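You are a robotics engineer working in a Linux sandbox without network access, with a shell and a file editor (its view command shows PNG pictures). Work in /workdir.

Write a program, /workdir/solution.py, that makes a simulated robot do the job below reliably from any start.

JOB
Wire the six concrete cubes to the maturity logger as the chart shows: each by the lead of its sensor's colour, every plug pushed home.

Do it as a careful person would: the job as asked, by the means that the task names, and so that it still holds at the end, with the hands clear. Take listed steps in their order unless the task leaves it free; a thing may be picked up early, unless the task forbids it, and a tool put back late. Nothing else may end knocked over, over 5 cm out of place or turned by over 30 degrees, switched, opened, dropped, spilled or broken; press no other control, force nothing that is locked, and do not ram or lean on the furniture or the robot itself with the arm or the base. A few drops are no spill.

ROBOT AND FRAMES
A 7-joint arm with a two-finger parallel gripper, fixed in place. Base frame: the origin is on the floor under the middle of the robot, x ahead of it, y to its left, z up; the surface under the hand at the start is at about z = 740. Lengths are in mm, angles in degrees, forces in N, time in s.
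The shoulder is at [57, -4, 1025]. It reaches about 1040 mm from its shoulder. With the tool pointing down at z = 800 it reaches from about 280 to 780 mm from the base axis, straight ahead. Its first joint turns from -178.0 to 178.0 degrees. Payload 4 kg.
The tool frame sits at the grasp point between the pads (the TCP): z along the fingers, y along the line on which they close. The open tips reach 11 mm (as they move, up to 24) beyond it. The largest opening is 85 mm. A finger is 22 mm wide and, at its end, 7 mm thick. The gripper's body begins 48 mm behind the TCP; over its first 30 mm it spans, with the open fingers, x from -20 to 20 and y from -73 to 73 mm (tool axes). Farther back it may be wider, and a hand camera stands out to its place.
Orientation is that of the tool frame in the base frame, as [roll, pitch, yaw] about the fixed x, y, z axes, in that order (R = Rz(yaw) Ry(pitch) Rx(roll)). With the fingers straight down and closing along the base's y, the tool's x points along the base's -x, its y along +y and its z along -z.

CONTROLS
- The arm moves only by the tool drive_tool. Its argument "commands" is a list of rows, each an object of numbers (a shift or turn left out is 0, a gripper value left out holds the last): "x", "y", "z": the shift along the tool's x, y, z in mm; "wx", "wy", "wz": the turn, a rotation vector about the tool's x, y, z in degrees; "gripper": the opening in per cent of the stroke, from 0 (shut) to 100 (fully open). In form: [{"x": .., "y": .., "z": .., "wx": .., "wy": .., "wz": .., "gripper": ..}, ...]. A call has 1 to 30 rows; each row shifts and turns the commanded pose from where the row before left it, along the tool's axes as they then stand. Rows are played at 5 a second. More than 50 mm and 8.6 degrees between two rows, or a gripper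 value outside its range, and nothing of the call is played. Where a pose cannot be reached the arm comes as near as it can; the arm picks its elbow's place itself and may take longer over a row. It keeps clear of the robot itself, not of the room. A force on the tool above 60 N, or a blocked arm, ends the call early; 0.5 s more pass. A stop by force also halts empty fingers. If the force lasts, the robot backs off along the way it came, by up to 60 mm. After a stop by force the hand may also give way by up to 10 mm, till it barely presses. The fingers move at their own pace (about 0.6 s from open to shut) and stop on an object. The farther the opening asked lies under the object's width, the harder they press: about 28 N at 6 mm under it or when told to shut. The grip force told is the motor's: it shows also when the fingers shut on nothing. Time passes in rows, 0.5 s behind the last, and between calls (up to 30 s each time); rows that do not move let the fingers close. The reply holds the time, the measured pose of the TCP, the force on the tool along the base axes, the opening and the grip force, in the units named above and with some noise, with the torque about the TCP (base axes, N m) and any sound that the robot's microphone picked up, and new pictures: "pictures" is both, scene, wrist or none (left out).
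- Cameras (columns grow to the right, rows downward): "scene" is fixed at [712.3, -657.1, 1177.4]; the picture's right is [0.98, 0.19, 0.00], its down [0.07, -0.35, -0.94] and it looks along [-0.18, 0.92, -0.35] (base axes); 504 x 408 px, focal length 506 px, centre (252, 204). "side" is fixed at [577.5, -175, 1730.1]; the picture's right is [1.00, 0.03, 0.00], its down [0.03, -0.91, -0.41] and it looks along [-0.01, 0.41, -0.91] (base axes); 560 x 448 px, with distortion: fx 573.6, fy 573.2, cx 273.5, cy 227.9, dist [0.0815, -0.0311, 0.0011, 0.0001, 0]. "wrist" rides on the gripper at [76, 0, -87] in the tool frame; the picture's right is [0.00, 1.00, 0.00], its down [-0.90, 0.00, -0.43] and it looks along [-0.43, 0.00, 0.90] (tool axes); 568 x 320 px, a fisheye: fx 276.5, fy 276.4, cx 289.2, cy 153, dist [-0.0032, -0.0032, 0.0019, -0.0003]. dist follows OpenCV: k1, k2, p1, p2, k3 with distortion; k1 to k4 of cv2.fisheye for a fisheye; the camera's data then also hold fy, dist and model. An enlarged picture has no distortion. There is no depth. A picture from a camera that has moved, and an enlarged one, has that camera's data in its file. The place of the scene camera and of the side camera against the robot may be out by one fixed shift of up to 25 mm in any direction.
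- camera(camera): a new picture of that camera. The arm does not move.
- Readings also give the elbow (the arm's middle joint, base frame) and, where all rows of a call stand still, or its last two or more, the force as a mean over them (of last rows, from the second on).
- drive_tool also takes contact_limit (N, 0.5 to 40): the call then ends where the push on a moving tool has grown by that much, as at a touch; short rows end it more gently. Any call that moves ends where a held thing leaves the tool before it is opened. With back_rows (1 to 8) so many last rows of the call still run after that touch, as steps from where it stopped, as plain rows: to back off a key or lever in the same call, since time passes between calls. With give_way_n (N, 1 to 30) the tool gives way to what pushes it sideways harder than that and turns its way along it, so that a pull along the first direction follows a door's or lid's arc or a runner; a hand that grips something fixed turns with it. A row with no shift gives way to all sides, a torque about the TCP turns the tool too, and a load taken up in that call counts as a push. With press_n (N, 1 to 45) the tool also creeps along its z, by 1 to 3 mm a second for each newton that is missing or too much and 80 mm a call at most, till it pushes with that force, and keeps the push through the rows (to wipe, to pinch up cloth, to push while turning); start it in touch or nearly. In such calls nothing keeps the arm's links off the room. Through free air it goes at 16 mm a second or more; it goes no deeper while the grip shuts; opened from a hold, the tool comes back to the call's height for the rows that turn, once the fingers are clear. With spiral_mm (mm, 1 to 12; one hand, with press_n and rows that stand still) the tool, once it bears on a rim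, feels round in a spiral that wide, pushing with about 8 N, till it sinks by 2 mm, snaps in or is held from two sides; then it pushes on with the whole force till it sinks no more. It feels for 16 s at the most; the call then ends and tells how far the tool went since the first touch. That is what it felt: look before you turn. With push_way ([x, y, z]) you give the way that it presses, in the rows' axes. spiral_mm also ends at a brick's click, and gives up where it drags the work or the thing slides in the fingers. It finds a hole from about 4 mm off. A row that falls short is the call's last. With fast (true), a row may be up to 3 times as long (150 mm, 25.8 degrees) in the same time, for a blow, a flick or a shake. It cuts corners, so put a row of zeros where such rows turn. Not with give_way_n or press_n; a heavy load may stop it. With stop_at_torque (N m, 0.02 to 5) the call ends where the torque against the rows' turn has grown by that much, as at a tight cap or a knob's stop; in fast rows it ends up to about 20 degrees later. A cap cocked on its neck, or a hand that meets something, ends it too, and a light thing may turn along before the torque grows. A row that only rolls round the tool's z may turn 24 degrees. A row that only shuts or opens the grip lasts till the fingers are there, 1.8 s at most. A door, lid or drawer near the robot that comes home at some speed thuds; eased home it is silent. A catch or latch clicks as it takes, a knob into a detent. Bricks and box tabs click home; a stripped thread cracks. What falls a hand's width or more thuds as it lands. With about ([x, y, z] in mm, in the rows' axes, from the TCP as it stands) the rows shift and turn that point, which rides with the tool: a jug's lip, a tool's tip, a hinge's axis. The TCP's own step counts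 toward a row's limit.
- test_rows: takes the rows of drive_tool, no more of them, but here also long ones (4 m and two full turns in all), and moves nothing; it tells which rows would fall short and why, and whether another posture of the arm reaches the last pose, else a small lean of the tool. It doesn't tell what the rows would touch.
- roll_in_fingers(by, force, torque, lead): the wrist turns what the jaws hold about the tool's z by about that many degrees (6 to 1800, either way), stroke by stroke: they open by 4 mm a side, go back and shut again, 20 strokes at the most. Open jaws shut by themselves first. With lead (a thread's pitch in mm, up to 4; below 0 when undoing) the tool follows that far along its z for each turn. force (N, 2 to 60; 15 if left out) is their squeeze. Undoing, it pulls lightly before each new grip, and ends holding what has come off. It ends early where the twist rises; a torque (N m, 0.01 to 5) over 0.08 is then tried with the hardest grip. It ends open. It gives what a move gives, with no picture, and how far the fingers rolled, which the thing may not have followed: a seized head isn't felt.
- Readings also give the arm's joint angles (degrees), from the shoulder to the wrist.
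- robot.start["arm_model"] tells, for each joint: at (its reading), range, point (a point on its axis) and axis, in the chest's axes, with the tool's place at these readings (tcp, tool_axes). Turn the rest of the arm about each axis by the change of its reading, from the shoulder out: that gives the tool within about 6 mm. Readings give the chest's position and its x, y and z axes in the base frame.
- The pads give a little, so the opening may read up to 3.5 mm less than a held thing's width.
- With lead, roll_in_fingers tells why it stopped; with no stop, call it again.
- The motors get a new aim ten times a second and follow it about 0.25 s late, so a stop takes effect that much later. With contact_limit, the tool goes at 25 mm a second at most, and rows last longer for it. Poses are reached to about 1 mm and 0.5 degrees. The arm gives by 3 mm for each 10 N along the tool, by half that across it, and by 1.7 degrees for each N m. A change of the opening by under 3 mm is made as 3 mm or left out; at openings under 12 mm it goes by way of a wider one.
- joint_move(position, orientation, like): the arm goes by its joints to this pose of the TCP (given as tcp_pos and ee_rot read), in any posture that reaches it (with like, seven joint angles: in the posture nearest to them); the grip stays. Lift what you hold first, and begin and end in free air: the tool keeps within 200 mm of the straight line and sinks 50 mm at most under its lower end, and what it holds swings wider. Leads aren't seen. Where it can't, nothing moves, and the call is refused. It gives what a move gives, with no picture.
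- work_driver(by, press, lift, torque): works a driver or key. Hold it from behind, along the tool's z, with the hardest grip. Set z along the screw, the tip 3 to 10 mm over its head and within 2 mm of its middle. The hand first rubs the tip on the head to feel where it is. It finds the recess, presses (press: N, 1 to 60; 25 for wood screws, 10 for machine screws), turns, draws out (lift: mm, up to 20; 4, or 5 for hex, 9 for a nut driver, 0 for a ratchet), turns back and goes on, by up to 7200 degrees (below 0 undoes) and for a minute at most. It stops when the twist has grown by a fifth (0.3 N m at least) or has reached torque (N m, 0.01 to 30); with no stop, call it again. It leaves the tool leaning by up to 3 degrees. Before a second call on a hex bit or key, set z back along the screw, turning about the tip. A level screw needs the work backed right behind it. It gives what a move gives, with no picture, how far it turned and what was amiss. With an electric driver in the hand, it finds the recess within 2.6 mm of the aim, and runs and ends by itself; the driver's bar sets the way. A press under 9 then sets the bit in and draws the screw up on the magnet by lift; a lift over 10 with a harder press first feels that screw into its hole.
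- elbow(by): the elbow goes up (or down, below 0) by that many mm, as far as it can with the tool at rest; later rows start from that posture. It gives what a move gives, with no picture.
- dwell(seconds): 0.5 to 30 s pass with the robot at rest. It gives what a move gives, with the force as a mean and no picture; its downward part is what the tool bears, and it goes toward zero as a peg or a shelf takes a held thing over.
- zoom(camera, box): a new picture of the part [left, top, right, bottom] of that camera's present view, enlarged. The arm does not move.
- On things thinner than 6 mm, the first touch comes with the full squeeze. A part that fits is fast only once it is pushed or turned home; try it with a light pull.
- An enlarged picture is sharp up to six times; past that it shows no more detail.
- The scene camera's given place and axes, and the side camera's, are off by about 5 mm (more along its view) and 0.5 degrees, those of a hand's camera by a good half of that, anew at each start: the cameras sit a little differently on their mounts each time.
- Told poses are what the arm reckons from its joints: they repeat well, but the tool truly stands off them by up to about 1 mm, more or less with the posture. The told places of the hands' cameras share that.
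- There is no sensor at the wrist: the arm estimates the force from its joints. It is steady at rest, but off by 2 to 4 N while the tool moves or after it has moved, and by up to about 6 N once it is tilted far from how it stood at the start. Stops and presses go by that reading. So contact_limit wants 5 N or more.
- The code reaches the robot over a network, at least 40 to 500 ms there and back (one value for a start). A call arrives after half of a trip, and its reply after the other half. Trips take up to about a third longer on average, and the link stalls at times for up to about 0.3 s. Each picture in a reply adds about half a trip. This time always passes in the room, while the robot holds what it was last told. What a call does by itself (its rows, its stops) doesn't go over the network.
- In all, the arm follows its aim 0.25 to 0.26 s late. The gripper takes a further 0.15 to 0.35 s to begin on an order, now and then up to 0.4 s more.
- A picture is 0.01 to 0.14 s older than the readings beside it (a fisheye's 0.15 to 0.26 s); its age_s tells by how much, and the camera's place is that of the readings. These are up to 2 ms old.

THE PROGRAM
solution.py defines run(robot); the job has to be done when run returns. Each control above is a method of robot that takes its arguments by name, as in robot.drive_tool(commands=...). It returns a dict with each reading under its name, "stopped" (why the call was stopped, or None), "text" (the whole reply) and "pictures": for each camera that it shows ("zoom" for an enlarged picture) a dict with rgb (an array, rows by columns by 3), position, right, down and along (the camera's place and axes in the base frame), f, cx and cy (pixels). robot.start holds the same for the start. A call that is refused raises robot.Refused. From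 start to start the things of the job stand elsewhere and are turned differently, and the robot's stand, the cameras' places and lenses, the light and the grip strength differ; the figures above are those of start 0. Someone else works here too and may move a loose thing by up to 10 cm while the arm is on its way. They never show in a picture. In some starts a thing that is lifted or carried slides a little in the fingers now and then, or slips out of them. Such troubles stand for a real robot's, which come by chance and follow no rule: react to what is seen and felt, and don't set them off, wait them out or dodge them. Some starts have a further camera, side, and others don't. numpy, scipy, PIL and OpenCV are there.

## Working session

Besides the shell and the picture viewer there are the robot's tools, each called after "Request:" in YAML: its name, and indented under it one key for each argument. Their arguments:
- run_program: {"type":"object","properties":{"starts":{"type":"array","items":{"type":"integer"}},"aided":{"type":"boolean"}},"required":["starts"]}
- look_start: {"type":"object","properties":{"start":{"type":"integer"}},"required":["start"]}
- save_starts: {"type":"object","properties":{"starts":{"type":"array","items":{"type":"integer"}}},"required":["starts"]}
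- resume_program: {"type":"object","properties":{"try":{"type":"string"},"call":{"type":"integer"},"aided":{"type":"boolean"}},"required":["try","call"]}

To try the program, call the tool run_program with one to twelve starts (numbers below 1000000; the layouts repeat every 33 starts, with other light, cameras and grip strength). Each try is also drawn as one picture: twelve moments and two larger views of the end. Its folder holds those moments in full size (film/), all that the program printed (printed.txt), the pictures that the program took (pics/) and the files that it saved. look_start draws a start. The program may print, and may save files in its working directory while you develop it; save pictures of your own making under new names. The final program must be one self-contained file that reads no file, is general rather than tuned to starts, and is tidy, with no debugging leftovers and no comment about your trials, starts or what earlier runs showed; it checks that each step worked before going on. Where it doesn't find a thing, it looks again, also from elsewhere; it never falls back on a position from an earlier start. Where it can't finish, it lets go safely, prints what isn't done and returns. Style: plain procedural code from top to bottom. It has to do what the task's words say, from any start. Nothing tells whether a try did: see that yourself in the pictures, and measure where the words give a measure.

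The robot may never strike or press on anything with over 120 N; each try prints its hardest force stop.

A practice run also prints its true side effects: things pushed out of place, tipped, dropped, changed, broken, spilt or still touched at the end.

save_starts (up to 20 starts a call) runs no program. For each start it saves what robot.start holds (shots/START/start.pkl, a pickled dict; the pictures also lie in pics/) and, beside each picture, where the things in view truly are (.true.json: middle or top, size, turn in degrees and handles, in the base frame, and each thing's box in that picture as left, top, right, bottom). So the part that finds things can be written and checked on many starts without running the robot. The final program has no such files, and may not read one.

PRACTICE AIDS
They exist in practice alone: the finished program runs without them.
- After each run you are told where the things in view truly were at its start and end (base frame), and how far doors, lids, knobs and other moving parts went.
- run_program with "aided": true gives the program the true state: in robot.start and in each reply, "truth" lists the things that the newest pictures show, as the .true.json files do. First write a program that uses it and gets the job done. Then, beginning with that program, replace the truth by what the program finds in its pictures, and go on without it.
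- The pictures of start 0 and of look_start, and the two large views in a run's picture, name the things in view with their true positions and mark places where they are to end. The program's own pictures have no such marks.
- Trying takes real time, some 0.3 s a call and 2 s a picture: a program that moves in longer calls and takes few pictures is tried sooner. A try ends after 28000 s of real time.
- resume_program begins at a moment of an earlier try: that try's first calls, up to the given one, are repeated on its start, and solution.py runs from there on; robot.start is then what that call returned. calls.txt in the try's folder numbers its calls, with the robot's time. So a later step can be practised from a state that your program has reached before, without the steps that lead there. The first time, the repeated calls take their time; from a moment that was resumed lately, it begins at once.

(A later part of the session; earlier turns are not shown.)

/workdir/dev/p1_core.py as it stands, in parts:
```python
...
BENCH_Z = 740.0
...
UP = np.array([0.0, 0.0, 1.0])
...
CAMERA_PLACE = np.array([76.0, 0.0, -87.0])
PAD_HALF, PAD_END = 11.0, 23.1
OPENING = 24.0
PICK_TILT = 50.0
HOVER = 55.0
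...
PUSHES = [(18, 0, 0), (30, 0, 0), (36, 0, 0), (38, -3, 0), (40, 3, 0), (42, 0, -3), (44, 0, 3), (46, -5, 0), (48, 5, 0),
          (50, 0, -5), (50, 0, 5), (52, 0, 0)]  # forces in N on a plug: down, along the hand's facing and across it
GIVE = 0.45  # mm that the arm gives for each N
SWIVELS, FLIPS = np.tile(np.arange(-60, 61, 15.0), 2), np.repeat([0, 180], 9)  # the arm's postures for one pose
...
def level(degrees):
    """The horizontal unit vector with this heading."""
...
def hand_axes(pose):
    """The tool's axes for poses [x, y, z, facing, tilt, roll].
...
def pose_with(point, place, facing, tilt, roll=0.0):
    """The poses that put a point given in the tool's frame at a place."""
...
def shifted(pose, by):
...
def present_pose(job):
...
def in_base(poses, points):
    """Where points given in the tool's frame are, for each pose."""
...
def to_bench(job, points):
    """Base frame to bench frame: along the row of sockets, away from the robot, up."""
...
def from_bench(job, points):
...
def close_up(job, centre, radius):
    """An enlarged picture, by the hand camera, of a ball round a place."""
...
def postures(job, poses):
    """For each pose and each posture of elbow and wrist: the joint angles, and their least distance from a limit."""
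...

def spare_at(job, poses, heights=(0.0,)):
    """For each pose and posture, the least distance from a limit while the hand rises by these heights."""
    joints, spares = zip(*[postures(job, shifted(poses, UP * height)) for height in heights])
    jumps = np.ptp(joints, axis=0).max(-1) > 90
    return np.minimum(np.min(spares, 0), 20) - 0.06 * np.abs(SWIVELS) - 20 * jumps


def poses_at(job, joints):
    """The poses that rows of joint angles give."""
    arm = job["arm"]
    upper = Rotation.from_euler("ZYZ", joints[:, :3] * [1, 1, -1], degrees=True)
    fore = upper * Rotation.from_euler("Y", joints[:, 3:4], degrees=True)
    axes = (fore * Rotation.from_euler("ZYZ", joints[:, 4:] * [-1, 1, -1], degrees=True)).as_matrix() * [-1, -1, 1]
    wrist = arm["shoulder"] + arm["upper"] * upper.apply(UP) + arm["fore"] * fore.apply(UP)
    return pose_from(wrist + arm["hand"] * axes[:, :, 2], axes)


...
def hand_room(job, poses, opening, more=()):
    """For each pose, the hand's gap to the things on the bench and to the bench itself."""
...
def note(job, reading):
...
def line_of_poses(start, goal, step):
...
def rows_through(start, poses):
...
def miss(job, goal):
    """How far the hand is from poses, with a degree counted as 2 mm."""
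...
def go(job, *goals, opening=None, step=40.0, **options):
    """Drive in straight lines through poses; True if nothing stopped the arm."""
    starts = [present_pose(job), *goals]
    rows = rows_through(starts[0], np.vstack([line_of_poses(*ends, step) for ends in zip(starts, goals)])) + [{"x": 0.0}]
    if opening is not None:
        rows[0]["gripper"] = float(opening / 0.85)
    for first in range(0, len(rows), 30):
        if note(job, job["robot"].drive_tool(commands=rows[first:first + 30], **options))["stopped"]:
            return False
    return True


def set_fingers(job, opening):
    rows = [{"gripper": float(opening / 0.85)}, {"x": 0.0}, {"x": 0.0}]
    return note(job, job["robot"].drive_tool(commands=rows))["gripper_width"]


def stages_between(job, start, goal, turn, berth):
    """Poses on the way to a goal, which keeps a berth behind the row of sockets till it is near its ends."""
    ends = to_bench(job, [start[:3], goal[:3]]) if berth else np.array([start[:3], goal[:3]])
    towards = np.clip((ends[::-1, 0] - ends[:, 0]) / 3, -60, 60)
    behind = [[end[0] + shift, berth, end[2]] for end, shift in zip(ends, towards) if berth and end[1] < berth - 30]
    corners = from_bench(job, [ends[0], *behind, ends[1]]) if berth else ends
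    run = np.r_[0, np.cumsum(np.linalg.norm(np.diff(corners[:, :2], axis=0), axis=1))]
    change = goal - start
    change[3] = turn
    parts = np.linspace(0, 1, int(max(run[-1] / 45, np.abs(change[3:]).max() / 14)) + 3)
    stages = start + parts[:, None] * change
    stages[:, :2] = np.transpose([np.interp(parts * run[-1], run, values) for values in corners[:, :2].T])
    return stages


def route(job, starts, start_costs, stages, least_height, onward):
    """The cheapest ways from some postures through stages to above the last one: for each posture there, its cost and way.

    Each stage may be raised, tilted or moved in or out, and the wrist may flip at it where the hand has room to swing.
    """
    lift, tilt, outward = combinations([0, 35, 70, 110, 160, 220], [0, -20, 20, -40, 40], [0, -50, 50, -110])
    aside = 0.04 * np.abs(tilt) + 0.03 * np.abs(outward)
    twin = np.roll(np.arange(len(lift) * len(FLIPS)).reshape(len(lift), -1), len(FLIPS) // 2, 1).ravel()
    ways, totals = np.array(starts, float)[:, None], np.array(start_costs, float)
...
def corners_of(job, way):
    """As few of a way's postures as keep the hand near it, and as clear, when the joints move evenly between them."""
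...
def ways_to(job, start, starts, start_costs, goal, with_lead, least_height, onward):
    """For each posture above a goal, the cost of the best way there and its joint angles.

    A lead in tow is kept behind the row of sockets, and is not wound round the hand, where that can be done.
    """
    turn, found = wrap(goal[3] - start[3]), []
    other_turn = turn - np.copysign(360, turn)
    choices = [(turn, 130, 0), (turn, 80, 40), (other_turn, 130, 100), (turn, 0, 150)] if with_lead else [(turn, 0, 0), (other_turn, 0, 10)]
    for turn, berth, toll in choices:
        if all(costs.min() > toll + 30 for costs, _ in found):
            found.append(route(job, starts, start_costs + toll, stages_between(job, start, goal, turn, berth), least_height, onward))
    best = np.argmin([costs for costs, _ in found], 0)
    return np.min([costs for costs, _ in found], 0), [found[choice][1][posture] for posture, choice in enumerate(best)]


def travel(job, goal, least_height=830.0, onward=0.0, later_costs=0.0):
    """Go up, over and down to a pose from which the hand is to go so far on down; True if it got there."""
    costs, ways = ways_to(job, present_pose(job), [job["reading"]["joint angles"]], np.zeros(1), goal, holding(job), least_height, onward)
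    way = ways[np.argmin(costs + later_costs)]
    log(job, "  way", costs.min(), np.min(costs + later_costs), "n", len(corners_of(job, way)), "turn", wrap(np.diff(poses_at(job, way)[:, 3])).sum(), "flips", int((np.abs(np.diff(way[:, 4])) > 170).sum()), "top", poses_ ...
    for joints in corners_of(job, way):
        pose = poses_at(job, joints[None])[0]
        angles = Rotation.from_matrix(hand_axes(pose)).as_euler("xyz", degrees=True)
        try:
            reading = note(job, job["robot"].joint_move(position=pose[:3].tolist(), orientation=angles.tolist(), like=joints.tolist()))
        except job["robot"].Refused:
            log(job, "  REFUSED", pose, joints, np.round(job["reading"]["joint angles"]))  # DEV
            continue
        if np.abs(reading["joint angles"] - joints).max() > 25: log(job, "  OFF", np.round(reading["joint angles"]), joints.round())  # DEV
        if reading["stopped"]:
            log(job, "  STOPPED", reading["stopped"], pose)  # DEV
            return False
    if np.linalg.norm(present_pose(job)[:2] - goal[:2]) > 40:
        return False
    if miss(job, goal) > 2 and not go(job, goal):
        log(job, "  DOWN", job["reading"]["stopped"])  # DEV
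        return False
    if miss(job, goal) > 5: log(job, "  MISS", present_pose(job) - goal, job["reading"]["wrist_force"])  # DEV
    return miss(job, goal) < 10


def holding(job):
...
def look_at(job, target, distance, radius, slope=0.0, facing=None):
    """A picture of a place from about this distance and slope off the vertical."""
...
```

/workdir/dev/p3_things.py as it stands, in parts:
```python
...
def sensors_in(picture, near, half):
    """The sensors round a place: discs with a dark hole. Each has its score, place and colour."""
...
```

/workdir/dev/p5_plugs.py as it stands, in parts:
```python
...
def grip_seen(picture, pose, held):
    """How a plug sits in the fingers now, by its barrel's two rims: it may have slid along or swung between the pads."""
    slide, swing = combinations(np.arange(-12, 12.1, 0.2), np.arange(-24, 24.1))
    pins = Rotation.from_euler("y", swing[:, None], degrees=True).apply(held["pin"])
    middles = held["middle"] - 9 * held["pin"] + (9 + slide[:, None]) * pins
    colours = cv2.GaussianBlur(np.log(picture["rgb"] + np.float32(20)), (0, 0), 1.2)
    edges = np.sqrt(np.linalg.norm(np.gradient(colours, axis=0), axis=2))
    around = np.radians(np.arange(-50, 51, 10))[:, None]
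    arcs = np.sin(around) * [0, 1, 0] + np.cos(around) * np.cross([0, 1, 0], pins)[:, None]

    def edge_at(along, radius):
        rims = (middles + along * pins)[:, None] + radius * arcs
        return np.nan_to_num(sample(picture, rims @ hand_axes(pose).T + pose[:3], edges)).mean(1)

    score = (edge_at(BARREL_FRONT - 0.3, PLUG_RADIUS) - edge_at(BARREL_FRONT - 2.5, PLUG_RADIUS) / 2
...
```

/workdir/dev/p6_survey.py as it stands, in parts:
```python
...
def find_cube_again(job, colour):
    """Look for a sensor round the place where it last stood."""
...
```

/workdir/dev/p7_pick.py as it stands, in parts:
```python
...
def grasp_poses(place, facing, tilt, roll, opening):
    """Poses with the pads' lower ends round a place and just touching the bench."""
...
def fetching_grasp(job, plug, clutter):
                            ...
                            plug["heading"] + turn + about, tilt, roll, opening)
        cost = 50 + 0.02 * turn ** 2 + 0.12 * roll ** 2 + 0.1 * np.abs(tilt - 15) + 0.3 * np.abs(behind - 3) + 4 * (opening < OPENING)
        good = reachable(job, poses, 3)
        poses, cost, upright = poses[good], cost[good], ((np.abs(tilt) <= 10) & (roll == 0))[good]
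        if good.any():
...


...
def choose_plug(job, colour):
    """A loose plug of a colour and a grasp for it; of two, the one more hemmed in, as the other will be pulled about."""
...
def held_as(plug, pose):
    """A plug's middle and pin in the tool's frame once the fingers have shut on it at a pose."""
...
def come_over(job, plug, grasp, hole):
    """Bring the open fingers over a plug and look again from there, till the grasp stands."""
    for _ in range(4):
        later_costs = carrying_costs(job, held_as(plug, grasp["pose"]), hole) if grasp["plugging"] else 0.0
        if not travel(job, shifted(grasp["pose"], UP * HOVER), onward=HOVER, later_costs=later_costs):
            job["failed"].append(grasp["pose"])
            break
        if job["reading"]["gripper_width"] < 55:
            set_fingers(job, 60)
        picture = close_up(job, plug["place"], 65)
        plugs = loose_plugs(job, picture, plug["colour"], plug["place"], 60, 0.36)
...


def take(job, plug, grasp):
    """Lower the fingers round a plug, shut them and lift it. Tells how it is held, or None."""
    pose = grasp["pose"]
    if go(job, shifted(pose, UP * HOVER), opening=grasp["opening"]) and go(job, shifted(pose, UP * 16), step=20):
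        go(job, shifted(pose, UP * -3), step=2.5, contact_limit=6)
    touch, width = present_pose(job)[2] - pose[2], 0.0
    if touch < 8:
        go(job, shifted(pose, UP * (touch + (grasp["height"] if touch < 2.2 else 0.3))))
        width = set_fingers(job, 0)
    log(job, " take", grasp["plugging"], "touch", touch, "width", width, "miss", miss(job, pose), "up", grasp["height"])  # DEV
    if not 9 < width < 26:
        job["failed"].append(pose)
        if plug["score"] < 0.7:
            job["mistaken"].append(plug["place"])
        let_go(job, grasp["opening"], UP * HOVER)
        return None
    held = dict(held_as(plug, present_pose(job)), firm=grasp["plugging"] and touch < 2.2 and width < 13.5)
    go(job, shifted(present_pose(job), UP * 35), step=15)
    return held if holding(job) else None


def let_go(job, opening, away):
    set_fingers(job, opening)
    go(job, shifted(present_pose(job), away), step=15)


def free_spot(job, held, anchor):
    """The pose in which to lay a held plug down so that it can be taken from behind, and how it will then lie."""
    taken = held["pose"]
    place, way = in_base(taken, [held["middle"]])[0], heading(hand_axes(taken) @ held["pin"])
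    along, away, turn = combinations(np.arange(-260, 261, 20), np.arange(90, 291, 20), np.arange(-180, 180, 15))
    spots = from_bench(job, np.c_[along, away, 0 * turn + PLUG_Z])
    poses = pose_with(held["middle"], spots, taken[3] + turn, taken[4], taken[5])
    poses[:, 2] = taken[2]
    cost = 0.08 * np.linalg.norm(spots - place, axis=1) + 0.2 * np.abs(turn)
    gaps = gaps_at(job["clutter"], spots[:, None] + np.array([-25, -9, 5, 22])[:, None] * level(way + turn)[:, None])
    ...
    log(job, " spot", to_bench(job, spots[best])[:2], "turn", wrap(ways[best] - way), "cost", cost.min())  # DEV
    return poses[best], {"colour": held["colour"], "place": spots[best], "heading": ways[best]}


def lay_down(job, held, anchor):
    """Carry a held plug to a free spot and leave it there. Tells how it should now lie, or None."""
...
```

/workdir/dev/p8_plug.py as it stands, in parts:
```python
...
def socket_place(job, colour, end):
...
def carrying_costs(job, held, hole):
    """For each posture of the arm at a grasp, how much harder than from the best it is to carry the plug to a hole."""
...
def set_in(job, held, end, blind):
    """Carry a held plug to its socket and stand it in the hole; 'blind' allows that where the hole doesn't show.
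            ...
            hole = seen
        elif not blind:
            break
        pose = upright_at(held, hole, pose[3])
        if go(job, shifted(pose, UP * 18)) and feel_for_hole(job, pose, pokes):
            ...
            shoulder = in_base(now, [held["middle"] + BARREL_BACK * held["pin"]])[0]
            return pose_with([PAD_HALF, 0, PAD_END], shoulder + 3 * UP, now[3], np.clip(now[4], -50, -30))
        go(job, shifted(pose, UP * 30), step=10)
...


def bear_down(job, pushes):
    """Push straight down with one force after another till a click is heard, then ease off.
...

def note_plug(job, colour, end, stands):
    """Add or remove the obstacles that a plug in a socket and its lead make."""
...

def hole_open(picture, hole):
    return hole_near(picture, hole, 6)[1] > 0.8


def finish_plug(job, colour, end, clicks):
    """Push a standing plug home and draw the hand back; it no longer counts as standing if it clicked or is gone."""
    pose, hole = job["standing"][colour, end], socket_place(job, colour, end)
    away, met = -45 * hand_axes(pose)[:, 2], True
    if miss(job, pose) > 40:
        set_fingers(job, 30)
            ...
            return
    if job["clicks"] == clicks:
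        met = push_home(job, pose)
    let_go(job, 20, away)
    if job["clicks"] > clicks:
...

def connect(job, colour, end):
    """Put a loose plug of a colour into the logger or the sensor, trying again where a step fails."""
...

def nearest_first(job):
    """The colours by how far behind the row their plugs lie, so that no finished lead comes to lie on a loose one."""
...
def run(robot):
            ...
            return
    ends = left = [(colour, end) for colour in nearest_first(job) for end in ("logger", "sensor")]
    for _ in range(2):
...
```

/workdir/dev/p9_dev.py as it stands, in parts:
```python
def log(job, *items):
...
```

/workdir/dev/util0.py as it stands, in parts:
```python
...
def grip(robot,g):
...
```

View /workdir/dev/a.png

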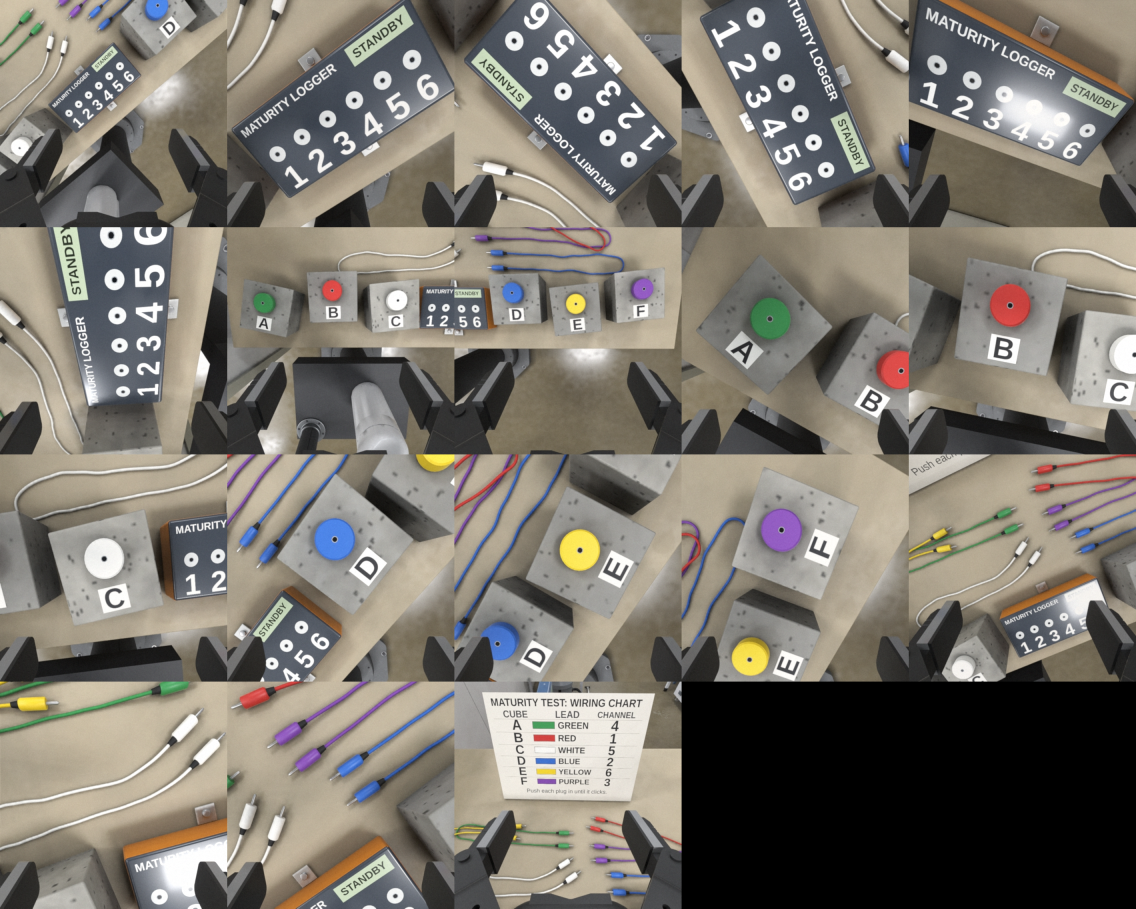

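```bash
cd /workdir; mkdir -p old/v15; cp dev/p[1-9]_*.py old/v15/; cat > /tmp/ed.py <<'E'
def sub(path, old, new):
    s=open(path).read()
    assert s.count(old)==1,(path,old[:50],s.count(old))
    open(path,'w').write(s.replace(old,new))
def between(path, a, b, new):
    s=open(path).read();i=s.index(a);j=s.index(b,i) if b else len(s)
    open(path,'w').write(s[:i]+new+s[j:])
P1,P2,P3,P4,P5,P6,P7,P8=['/workdir/dev/'+n for n in('p1_core.py','p2_see.py','p3_things.py','p4_chart.py','p5_plugs.py','p6_survey.py','p7_pick.py','p8_plug.py')]
E
cp /tmp/ed.py dev/ed.py; cat > /tmp/e1.py <<'E'
import sys;sys.path.insert(0,'/workdir/dev')
from ed import *
sub(P1,'OPENING = 24.0\n','OPENING, LOOSE_OPENING = 24.0, 16.0\n')
sub(P1,'PAD_HALF, PAD_END = 11.0, 23.1\n','PAD_HALF, PAD_END = 11.0, 23.1\nPAD_CORNER = np.array([PAD_HALF, 0.0, PAD_END])\n')
sub(P1,'''            return False
    return True


def set_fingers''','''            return False
    if "contact_limit" in options and 1.5 < miss(job, goals[-1]) < 30:
        note(job, job["robot"].drive_tool(commands=rows_through(goals[-1], line_of_poses(goals[-1], present_pose(job), 20))))
    return True


def set_fingers''')
sub(P1,'"""Drive in straight lines through poses; True if nothing stopped the arm."""','"""Drive in straight lines through poses; True if nothing stopped the arm. A hand that feels its way ends at ease."""')
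between(P1,'def stages_between','def route','''def stages_between(job, start, goal, turn, berth):
    """Poses on the way to a goal.

    With a berth, an end at the row of sockets is passed that far behind the row, and the hand turns before it leaves the
    logger's back, where a lead hangs slack and can't wind round it.
    """
    legs = [[start], [np.r_[goal[:3], start[3] + turn, goal[4:]]]]
    if berth:
        ends = to_bench(job, [start[:3], goal[:3]])
        middle = np.clip(min(ends[:, 0], key=abs), -80, 80)
        for leg, (along, away, z) in zip(legs, ends):
            if away < berth - 30:
                places = [[along + np.clip((middle - along) / 3, -60, 60), berth, z], [middle, berth + 30, z]]
                leg += [np.r_[place, leg[0][3:]] for place in from_bench(job, places)]
    corners = legs[0] + legs[1][::-1]
    counts = [int(max(np.linalg.norm(change[:2]) / 45, np.abs(change[3:]).max() / 14)) + 2 for change in np.diff(corners, axis=0)]
    return np.vstack([np.linspace(*ends, count)[:-1] for *ends, count in zip(corners, corners[1:], counts)] + corners[-1:])


''')
sub(P1,'''    A lead in tow is kept behind the row of sockets, and is not wound round the hand, where that can be done.
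''','''    With a lead in tow, the hand keeps behind the row of sockets and turns the shorter way, where that can be done.
''')
sub(P1,'def travel(job','''def move_joints(job, joints, halvings=4):
    """Move the joints evenly to these angles, in shorter pieces where the robot finds no way; True if it got there."""
    pose = poses_at(job, joints[None])[0]
    angles = Rotation.from_matrix(hand_axes(pose)).as_euler("xyz", degrees=True)
    try:
        reading = job["robot"].joint_move(position=pose[:3].tolist(), orientation=angles.tolist(), like=joints.tolist())
    except job["robot"].Refused:
        if halvings == 0: log(job, "  REFUSED", pose, joints, np.round(job["reading"]["joint angles"]))  # DEV
        halfway = (job["reading"]["joint angles"] + joints) / 2
        return halvings > 0 and move_joints(job, halfway, halvings - 1) and move_joints(job, joints, halvings - 1)
    if np.abs(reading["joint angles"] - joints).max() > 35: log(job, "  OFF", np.round(reading["joint angles"]), joints.round())  # DEV
    if np.linalg.norm(reading["wrist_force"]) > 12: log(job, "  FORCE", np.round(reading["wrist_force"]), to_bench(job, pose[:3]).round() if "bench" in job else "")  # DEV
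    return not note(job, reading)["stopped"]


def travel(job''')
between(P1,'    for joints in corners_of(job, way):','    if np.linalg.norm(present_pose(job)[:2] - goal[:2]) > 40','''    for joints in corners_of(job, way):
        if not move_joints(job, joints) and job["reading"]["stopped"]:
            log(job, "  STOPPED", job["reading"]["stopped"])  # DEV
            return False
''')
between(P1,'def spare_at','def poses_at','''def spare_along(job, stages):
    """For each posture, the least distance from a limit while the hand passes through a few stages, each a set of poses."""
    joints, spares = zip(*[postures(job, poses) for poses in stages])
    jumps = np.ptp(joints, axis=0).max(-1) > 90
    return np.minimum(np.min(spares, 0), 20) - 0.06 * np.abs(SWIVELS) - 20 * jumps


def spare_at(job, poses, heights=(0.0,)):
    """For each pose and posture, the least distance from a limit while the hand rises by these heights."""
    return spare_along(job, [shifted(poses, UP * height) for height in heights])


''')

# grip_seen: wider range
sub(P5,'np.arange(-12, 12.1, 0.2)','np.arange(-16, 12.1, 0.2)')

# picking
sub(P7,'+ 4 * (opening < OPENING)\n','+ 4 * (opening < OPENING)\n        cost += 15 * (about > 0)\n')
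sub(P7,'''        later_costs = carrying_costs(job, held_as(plug, grasp["pose"]), hole) if grasp["plugging"] else 0.0
        if not travel(job, shifted(grasp["pose"], UP * HOVER), onward=HOVER, later_costs=later_costs):
            job["failed"].append(grasp["pose"])
            break
        if job["reading"]["gripper_width"] < 55:
            set_fingers(job, 60)
''','''        hover = shifted(grasp["pose"], UP * HOVER)
        later_costs = carrying_costs(job, held_as(plug, grasp["pose"]), hole) if grasp["plugging"] else 0.0
        set_fingers(job, max([OPENING] + [wide for wide in (36, 48, 60) if hand_room(job, hover, wide)[0] > 10]))
        if not travel(job, hover, onward=HOVER, later_costs=later_costs):
            job["failed"].append(grasp["pose"])
            break
''')
between(P7,'def take(job','def let_go','''def take(job, plug, grasp):
    """Lower the fingers round a plug and pick it up. Tells how it is held, or None."""
    if go(job, shifted(grasp["pose"], UP * HOVER), opening=grasp["opening"]):
        go(job, shifted(grasp["pose"], UP * 16), step=20)
    return pick_up(job, plug, grasp)


def pick_up(job, plug, grasp):
    """Feel for the bench with the fingers round a plug, shut them and lift it. Tells how it is held, or None."""
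    pose = grasp["pose"]
    if not job["reading"]["stopped"]:
        go(job, shifted(pose, UP * -3), step=2.5, contact_limit=6)
    touch, width = present_pose(job)[2] - pose[2], 0.0
    if touch < 8:
        go(job, shifted(pose, UP * (touch + (grasp["height"] if touch < 2.2 else 0.3))))
        width = set_fingers(job, 0)
    log(job, " take", grasp["plugging"], "touch", touch, "width", width, "miss", miss(job, pose), "up", grasp["height"])  # DEV
    if not 9 < width < 26:
        job["failed"].append(pose)
        if plug["score"] < 0.7:
            job["mistaken"].append(plug["place"])
        let_go(job, grasp["opening"], UP * HOVER)
        return None
    held = dict(held_as(plug, present_pose(job)), firm=grasp["plugging"] and touch < 2.2 and width < 13.5)
    go(job, shifted(present_pose(job), UP * 35), step=15)
    if held["firm"] and holding(job):
        picture = close_up(job, in_base(present_pose(job), [held["middle"]])[0], 45)
        seen = grip_seen(picture, present_pose(job), held)
        log(job, " grip", held["fit"])  # DEV
        if np.linalg.norm(seen["middle"] - held["middle"]) > 7:
            held = dict(seen, firm=False)
    return held if holding(job) else None


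''')
between(P7,'def lay_down','', '''def swing_back(pose, plug):
    """The poses through which the hand swings round a lying plug, from one grasp to the grasp from behind."""
    parts = np.linspace(0.2, 1, 5)
    return grasp_poses(plug["place"] - 8 * level(plug["heading"]), plug["heading"],
                       pose[4] + parts * (PICK_TILT - pose[4]), pose[5] * (1 - parts), LOOSE_OPENING)


def lay_down(job, held, anchor, hole):
    """Carry a held plug to a free spot, for a better grip. Tells how it is then held, or else how it should lie.

    Where the hand can swing round to the grasp from behind, the fingers only loosen, so that the lead can't turn the plug away.
    """
    pose, plug = free_spot(job, held, anchor)
    swing, later_costs = swing_back(pose, plug), 0.0
    spare = spare_along(job, [pose, *swing[2::2], shifted(swing[-1], UP * 35)])[0]
    can_swing = held["pin"][0] > 0 and spare.max() > 2 and hand_room(job, swing, LOOSE_OPENING).min() > 4
    if can_swing:
        later_costs = carrying_costs(job, held_as(plug, swing[-1]), hole) / 2 + 400 * (spare < 2) + 3 * np.maximum(8 - spare, 0)
    there = travel(job, shifted(pose, UP * 15), 800, 15, later_costs) and holding(job)
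    if holding(job):
        now = present_pose(job)
        go(job, shifted(now, UP * (pose[2] + 0.5 - now[2])), step=4, contact_limit=8)
    log(job, " laid", there, miss(job, pose), job["reading"]["gripper_width"], "swing", can_swing)  # DEV
    if there and can_swing:
        set_fingers(job, LOOSE_OPENING)
        go(job, *shifted(swing, UP * 3), step=6)
        return pick_up(job, plug, {"pose": swing[-1], "opening": OPENING, "plugging": True, "height": 1.2}), None
    let_go(job, 28, UP * HOVER)
    return None, plug if there else None
''')
sub(P7,'{"colour": held["colour"], "place": spots[best], "heading": ways[best]}','{"colour": held["colour"], "score": 1.0, "place": spots[best], "heading": ways[best]}')

# plugging
between(P8,'def bear_down','def note_plug','''def bear_down(job, clicks):
    """Push straight down harder and harder till a click is heard, seat the plug with one more push and ease off.

    A plug jams under a small sideways force and topples if the hand follows it far, so the hand gives way only a little.
    """
    pose = present_pose(job)
    ways = np.array([-UP, -level(pose[3]), -level(pose[3] + 90)])
    at_rest = np.array(note(job, job["robot"].dwell(seconds=0.5))["wrist_force"])

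    def push_with(wanted, most):
        moved = ways @ (in_base(present_pose(job), [PAD_CORNER]) - in_base(pose, [PAD_CORNER]))[0]
        step = GIVE * (wanted + ways @ (job["reading"]["wrist_force"] - at_rest))
        step[1:] = np.clip(moved[1:] + step[1:], -1.5, 1.5) - moved[1:]
        step = np.clip(step, [-25, -3, -3], [most, 3, 3])
        shift = (step - [0, 0.1 * step[0], 0]) @ ways @ hand_axes(pose) / 3
        note(job, job["robot"].drive_tool(commands=[dict(zip("xyz", map(float, shift)))] * 3 + [{"x": 0.0}] * 3))
        log(job, "  bear", wanted, step, -ways @ (job["reading"]["wrist_force"] - at_rest), -ways @ (in_base(present_pose(job), [PAD_CORNER]) - in_base(pose, [PAD_CORNER]))[0], job["reading"]["gripper_width"], job["clicks"] - clicks, job["reading"]["stopped"] or "")  # DEV

    for wanted in PUSHES:
        if job["clicks"] > clicks or job["reading"]["stopped"] or present_pose(job)[2] < pose[2] - 18:
            break
        push_with(wanted, 10)
    if job["clicks"] > clicks:
        push_with((26, 0, 0), 10)
    push_with((3, 0, 0), 0)


def push_home(job, pose, clicks):
    """Shut the fingers on the boot of a plug that stands in its socket and push it home. Tells whether they met it."""
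    met, misses = False, 0
    for _ in range(4):
        set_fingers(job, 19)
        for _ in range(3):
            if miss(job, pose) > 2:
                go(job, pose, step=10)
        width = set_fingers(job, 0)
        log(job, " boot", width, (present_pose(job) - pose)[:3])  # DEV
        if width > 9:
            pose = shifted(pose, UP * 3)
        elif width > 2:
            met = True
            bear_down(job, clicks)
        else:
            met, misses, pose = False, misses + 1, shifted(pose, UP * -2.5)
        log(job, " push", width, "click", job["clicks"] - clicks)  # DEV
        close_up(job, in_base(pose, [PAD_CORNER])[0] - 13 * UP, 40)  # DEV
        if met and job["clicks"] > clicks or misses == 2:
            break
    return met


''')
sub(P8,'pose_with([PAD_HALF, 0, PAD_END], shoulder','pose_with(PAD_CORNER, shoulder')
sub(P8,'''    away, met = -45 * hand_axes(pose)[:, 2], True
''','''    away = -45 * hand_axes(pose)[:, 2]
''')
sub(P8,'''    if job["clicks"] == clicks:
        met = push_home(job, pose)
''','''    met = push_home(job, pose, clicks)
''')
between(P8,'def connect','def nearest_first','''def stand_plug(job, colour, end):
    """Find a loose plug of a colour and stand it in its socket, trying again where a step fails.

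    Tells the pose in which to push on it, or None, and the count of clicks before it went in.
    """
    other = "sensor" if end == "logger" else "logger"
    anchor = socket_place(job, colour, other) if (colour, other, "plug") in job["obstacles"] else None
    held, laid, blind = None, None, end == "logger"
    for _ in range(12):
        hole, clicks = socket_place(job, colour, end), job["clicks"]
        if held and held["firm"]:
            pose = set_in(job, held, end, blind)
            if pose is not None:
                return pose, clicks
            held = dict(held, firm=False) if holding(job) else None
            if not blind:
                blind, job["in doubt"] = True, colour
        elif held:
            held, laid = lay_down(job, held, anchor, hole, may_swing=job["in doubt"] != colour)
        else:
            if job["in doubt"] == colour:
                find_cube_again(job, colour)
                job["in doubt"] = None
            if laid:
                pose = grasp_poses(laid["place"] - 9 * level(laid["heading"]), laid["heading"], PICK_TILT, 0, OPENING)
                plug, grasp, laid = laid, {"pose": pose, "plugging": True}, None
            else:
                plug, grasp = choose_plug(job, colour)
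                if not plug:
                    break
            plug, grasp = come_over(job, plug, grasp, hole)
            held = plug and take(job, plug, grasp)
    if held:
        lay_down(job, held, anchor, hole, may_swing=False)
    return None, job["clicks"]


def connect(job, colour, end):
    """Put a plug of a colour into the logger or the sensor and push it home."""
    job.update(failed=[], mistaken=[])
    log(job, "==", colour, end)  # DEV
    for _ in range(3):
        clicks = job["clicks"]
        if (colour, end) not in job["standing"]:
            pose, clicks = stand_plug(job, colour, end)
            if pose is None:
                return
            job["standing"][colour, end] = pose
        finish_plug(job, colour, end, clicks)
        if (colour, end) in job["plugged"] or (colour, end) in job["standing"]:
            return


''')
sub(P8,'''    held, laid, blind = None, None, end == "logger"
''','''    held, laid, blind, in_doubt = None, None, end == "logger", False
''')
sub(P8,'''            if not blind:
                blind, job["in doubt"] = True, colour
''','''            in_doubt = not blind
''')
sub(P8,'may_swing=job["in doubt"] != colour','may_swing=not in_doubt')
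sub(P8,'''            if job["in doubt"] == colour:
                find_cube_again(job, colour)
                job["in doubt"] = None
''','''            if in_doubt:
                find_cube_again(job, colour)
                blind, in_doubt = True, False
''')
sub(P7,'def lay_down(job, held, anchor, hole):','def lay_down(job, held, anchor, hole, may_swing):')
sub(P7,'can_swing = held["pin"][0] > 0 and','can_swing = may_swing and held["pin"][0] > 0 and')
sub(P8,'''hole_open(picture, hole):
                log(job, "OPEN", colour, end)  # DEV
                job["plugged"].remove((colour, end))
                note_plug(job, colour, end, False)
''','''hole_open(picture, hole):
                log(job, "DOUBT", colour, end)  # DEV
                if hole_open(look_at(job, hole, 220, 50, 35, job["angle"] + 90), hole):
                    log(job, "OPEN", colour, end)  # DEV
                    job["plugged"].remove((colour, end))
                    note_plug(job, colour, end, False)
        log(job, "moved", moved_cubes(job, picture, along))  # DEV
''')
sub(P8,'''    ends = left =''','''    job["first"] = dict(job["sensors"])  # DEV
    for along in (-250, 250): look_at(job, from_bench(job, [along, 200, BENCH_Z]), 370, 210, 0, job["angle"] + 90)  # DEV
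    return  # DEV
    ends = left =''')
open('/workdir/dev/p9_dev.py','a').write('''

def moved_cubes(job, picture, along):
    out = {}
    for colour, place in job["first"].items():
        if abs(to_bench(job, place)[0] - along) < 180:
            found = [s for s in sensors_in(picture, place, 90) if np.linalg.norm(s["place"] - place) < 80]
            out[colour[0]] = round(np.linalg.norm(found[0]["place"] - place)) if found else None
    return out
''')
E
python3 /tmp/e1.py; dev/build.sh; cat dev/t15.py
```

```text
1523 solution.py
from lay import *
import time
J=jobs()
for s,job in J.items():
    job.update(stems={},cables={},failed=[],mistaken=[],walls=[POST,job['obstacles']['wall']]);job['obstacles'].pop('cubes',None)
    job['reading']['gripper_force']=0
    out=''
    t0=time.time()
    for c in 'white blue green purple yellow red'.split():
        for e in('logger','sensor'):
            plug={'colour':c,'place':from_bench(job,[0,200,PLUG_Z]),'heading':job['angle']+(0 if c in('white','green','yellow') else 150)}
            g=grasp_poses(plug['place']-9*level(plug['heading']),plug['heading'],PICK_TILT,0,OPENING)
            if not reachable(job,g[None],3)[0]:
                plug['heading']=job['angle']+90;g=grasp_poses(plug['place']-9*level(plug['heading']),plug['heading'],PICK_TILT,0,OPENING)
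            held=held_as(plug,g);hole=socket_place(job,c,e);p=plugging_pose(job,held,hole)
            cc=carrying_costs(job,held,hole);k=np.argmin(cc+200*np.maximum(2-spare_at(job,g,[0,55])[0],0))
            st=shifted(g,35*UP);goal=shifted(p,30*UP)
            costs,ways=ways_to(job,st,[postures(job,st)[0][0,k]],np.zeros(1),goal,True,CARRY_HEIGHT,45)
            w=ways[costs.argmin()];cs=np.array([w[0],*corners_of(job,w)])
            if costs.min()>45 or c=='yellow' and e=='sensor': out+=' %s%s f%d k%d c%d n%d%s r%d|'%(c[0],e[0],wrap(p[3]-job['angle']),k,costs.min(),len(cs)-1,'F'*int((np.abs(np.diff(w[:,4]))>170).sum()),room_between(job,cs[:-1],cs[1:],20).min())
            note_plug(job,c,e,True)
    print(s,round(time.time()-t0),out)
```

```bash
cd /workdir; ls dev; wc -l dev/p*.py; cat dev/build.sh; timeout 500 python3 dev/t15.py 2>&1 | tail -30
```

```text
a.png
b.png
base0.py
br.py
build.sh
c.png
cal.pkl
ds.pkl
ds.py
e1.py
e2.py
e3.py
e4.py
ed.py
ends.py
held.py
hov.py
ins.py
jobs.pkl
kin0.py
lay.py
lg.sh
mont.py
multi.py
p1_core.py
p2_see.py
p3_things.py
p4_chart.py
p5_plugs.py
p6_survey.py
p7_pick.py
p8_plug.py
p9_dev.py
pics.py
rp.py
show.py
sm.py
t1.py
t10.py
t11.py
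t12.py
t13.py
t14.py
t15.py
t16.py
t17.py
t18.py
t19.py
t2.py
t20.py
t21.py
t3.py
t4.py
t5.py
t6.py
t7.py
t8.py
t9.py
util0.py
x1.py
x2.py
x3.py
  541 dev/p1_core.py
   84 dev/p2_see.py
   93 dev/p3_things.py
   71 dev/p4_chart.py
   84 dev/p5_plugs.py
   87 dev/p6_survey.py
  269 dev/p7_pick.py
  267 dev/p8_plug.py
   27 dev/p9_dev.py
   13 dev/pics.py
 1536 total
#!/bin/bash
cd /workdir
if [ "$1" = final ]; then cat dev/p[1-8]_*.py | grep -v '# DEV$' > solution.py; else cat dev/p[1-9]_*.py > solution.py; fi
python3 -c "import ast;ast.parse(open('solution.py').read())"; wc -l solution.py
0 12  ys f-65 k4 c31 n6 r19|
1 12  gs f-115 k13 c48 n7 r13| ys f-65 k4 c18 n7 r19| rl f-80 k7 c47 n5 r23|
11 13  ys f-60 k4 c21 n6 r25|
13 13  gs f-115 k14 c51 n7 r8| ys f-60 k4 c24 n6 r25|
15 13  ys f-85 k4 c24 n8 r27|
18 12  gs f-115 k14 c48 n11 r14| ps f-80 k12 c47 n10 r21| ys f-60 k4 c20 n6 r24|
19 12  gs f-100 k16 c49 n7 r27| ys f-65 k5 c27 n6 r18|
2 15  gs f-115 k14 c49 n7 r9| ys f-65 k4 c21 n8 r22| rl f-65 k17 c64 n8 r18|
4 13  ys f-85 k4 c31 n8 r15|
6 13  ys f-65 k4 c20 n6 r24|
7 14  ys f-65 k4 c24 n6 r20|
```

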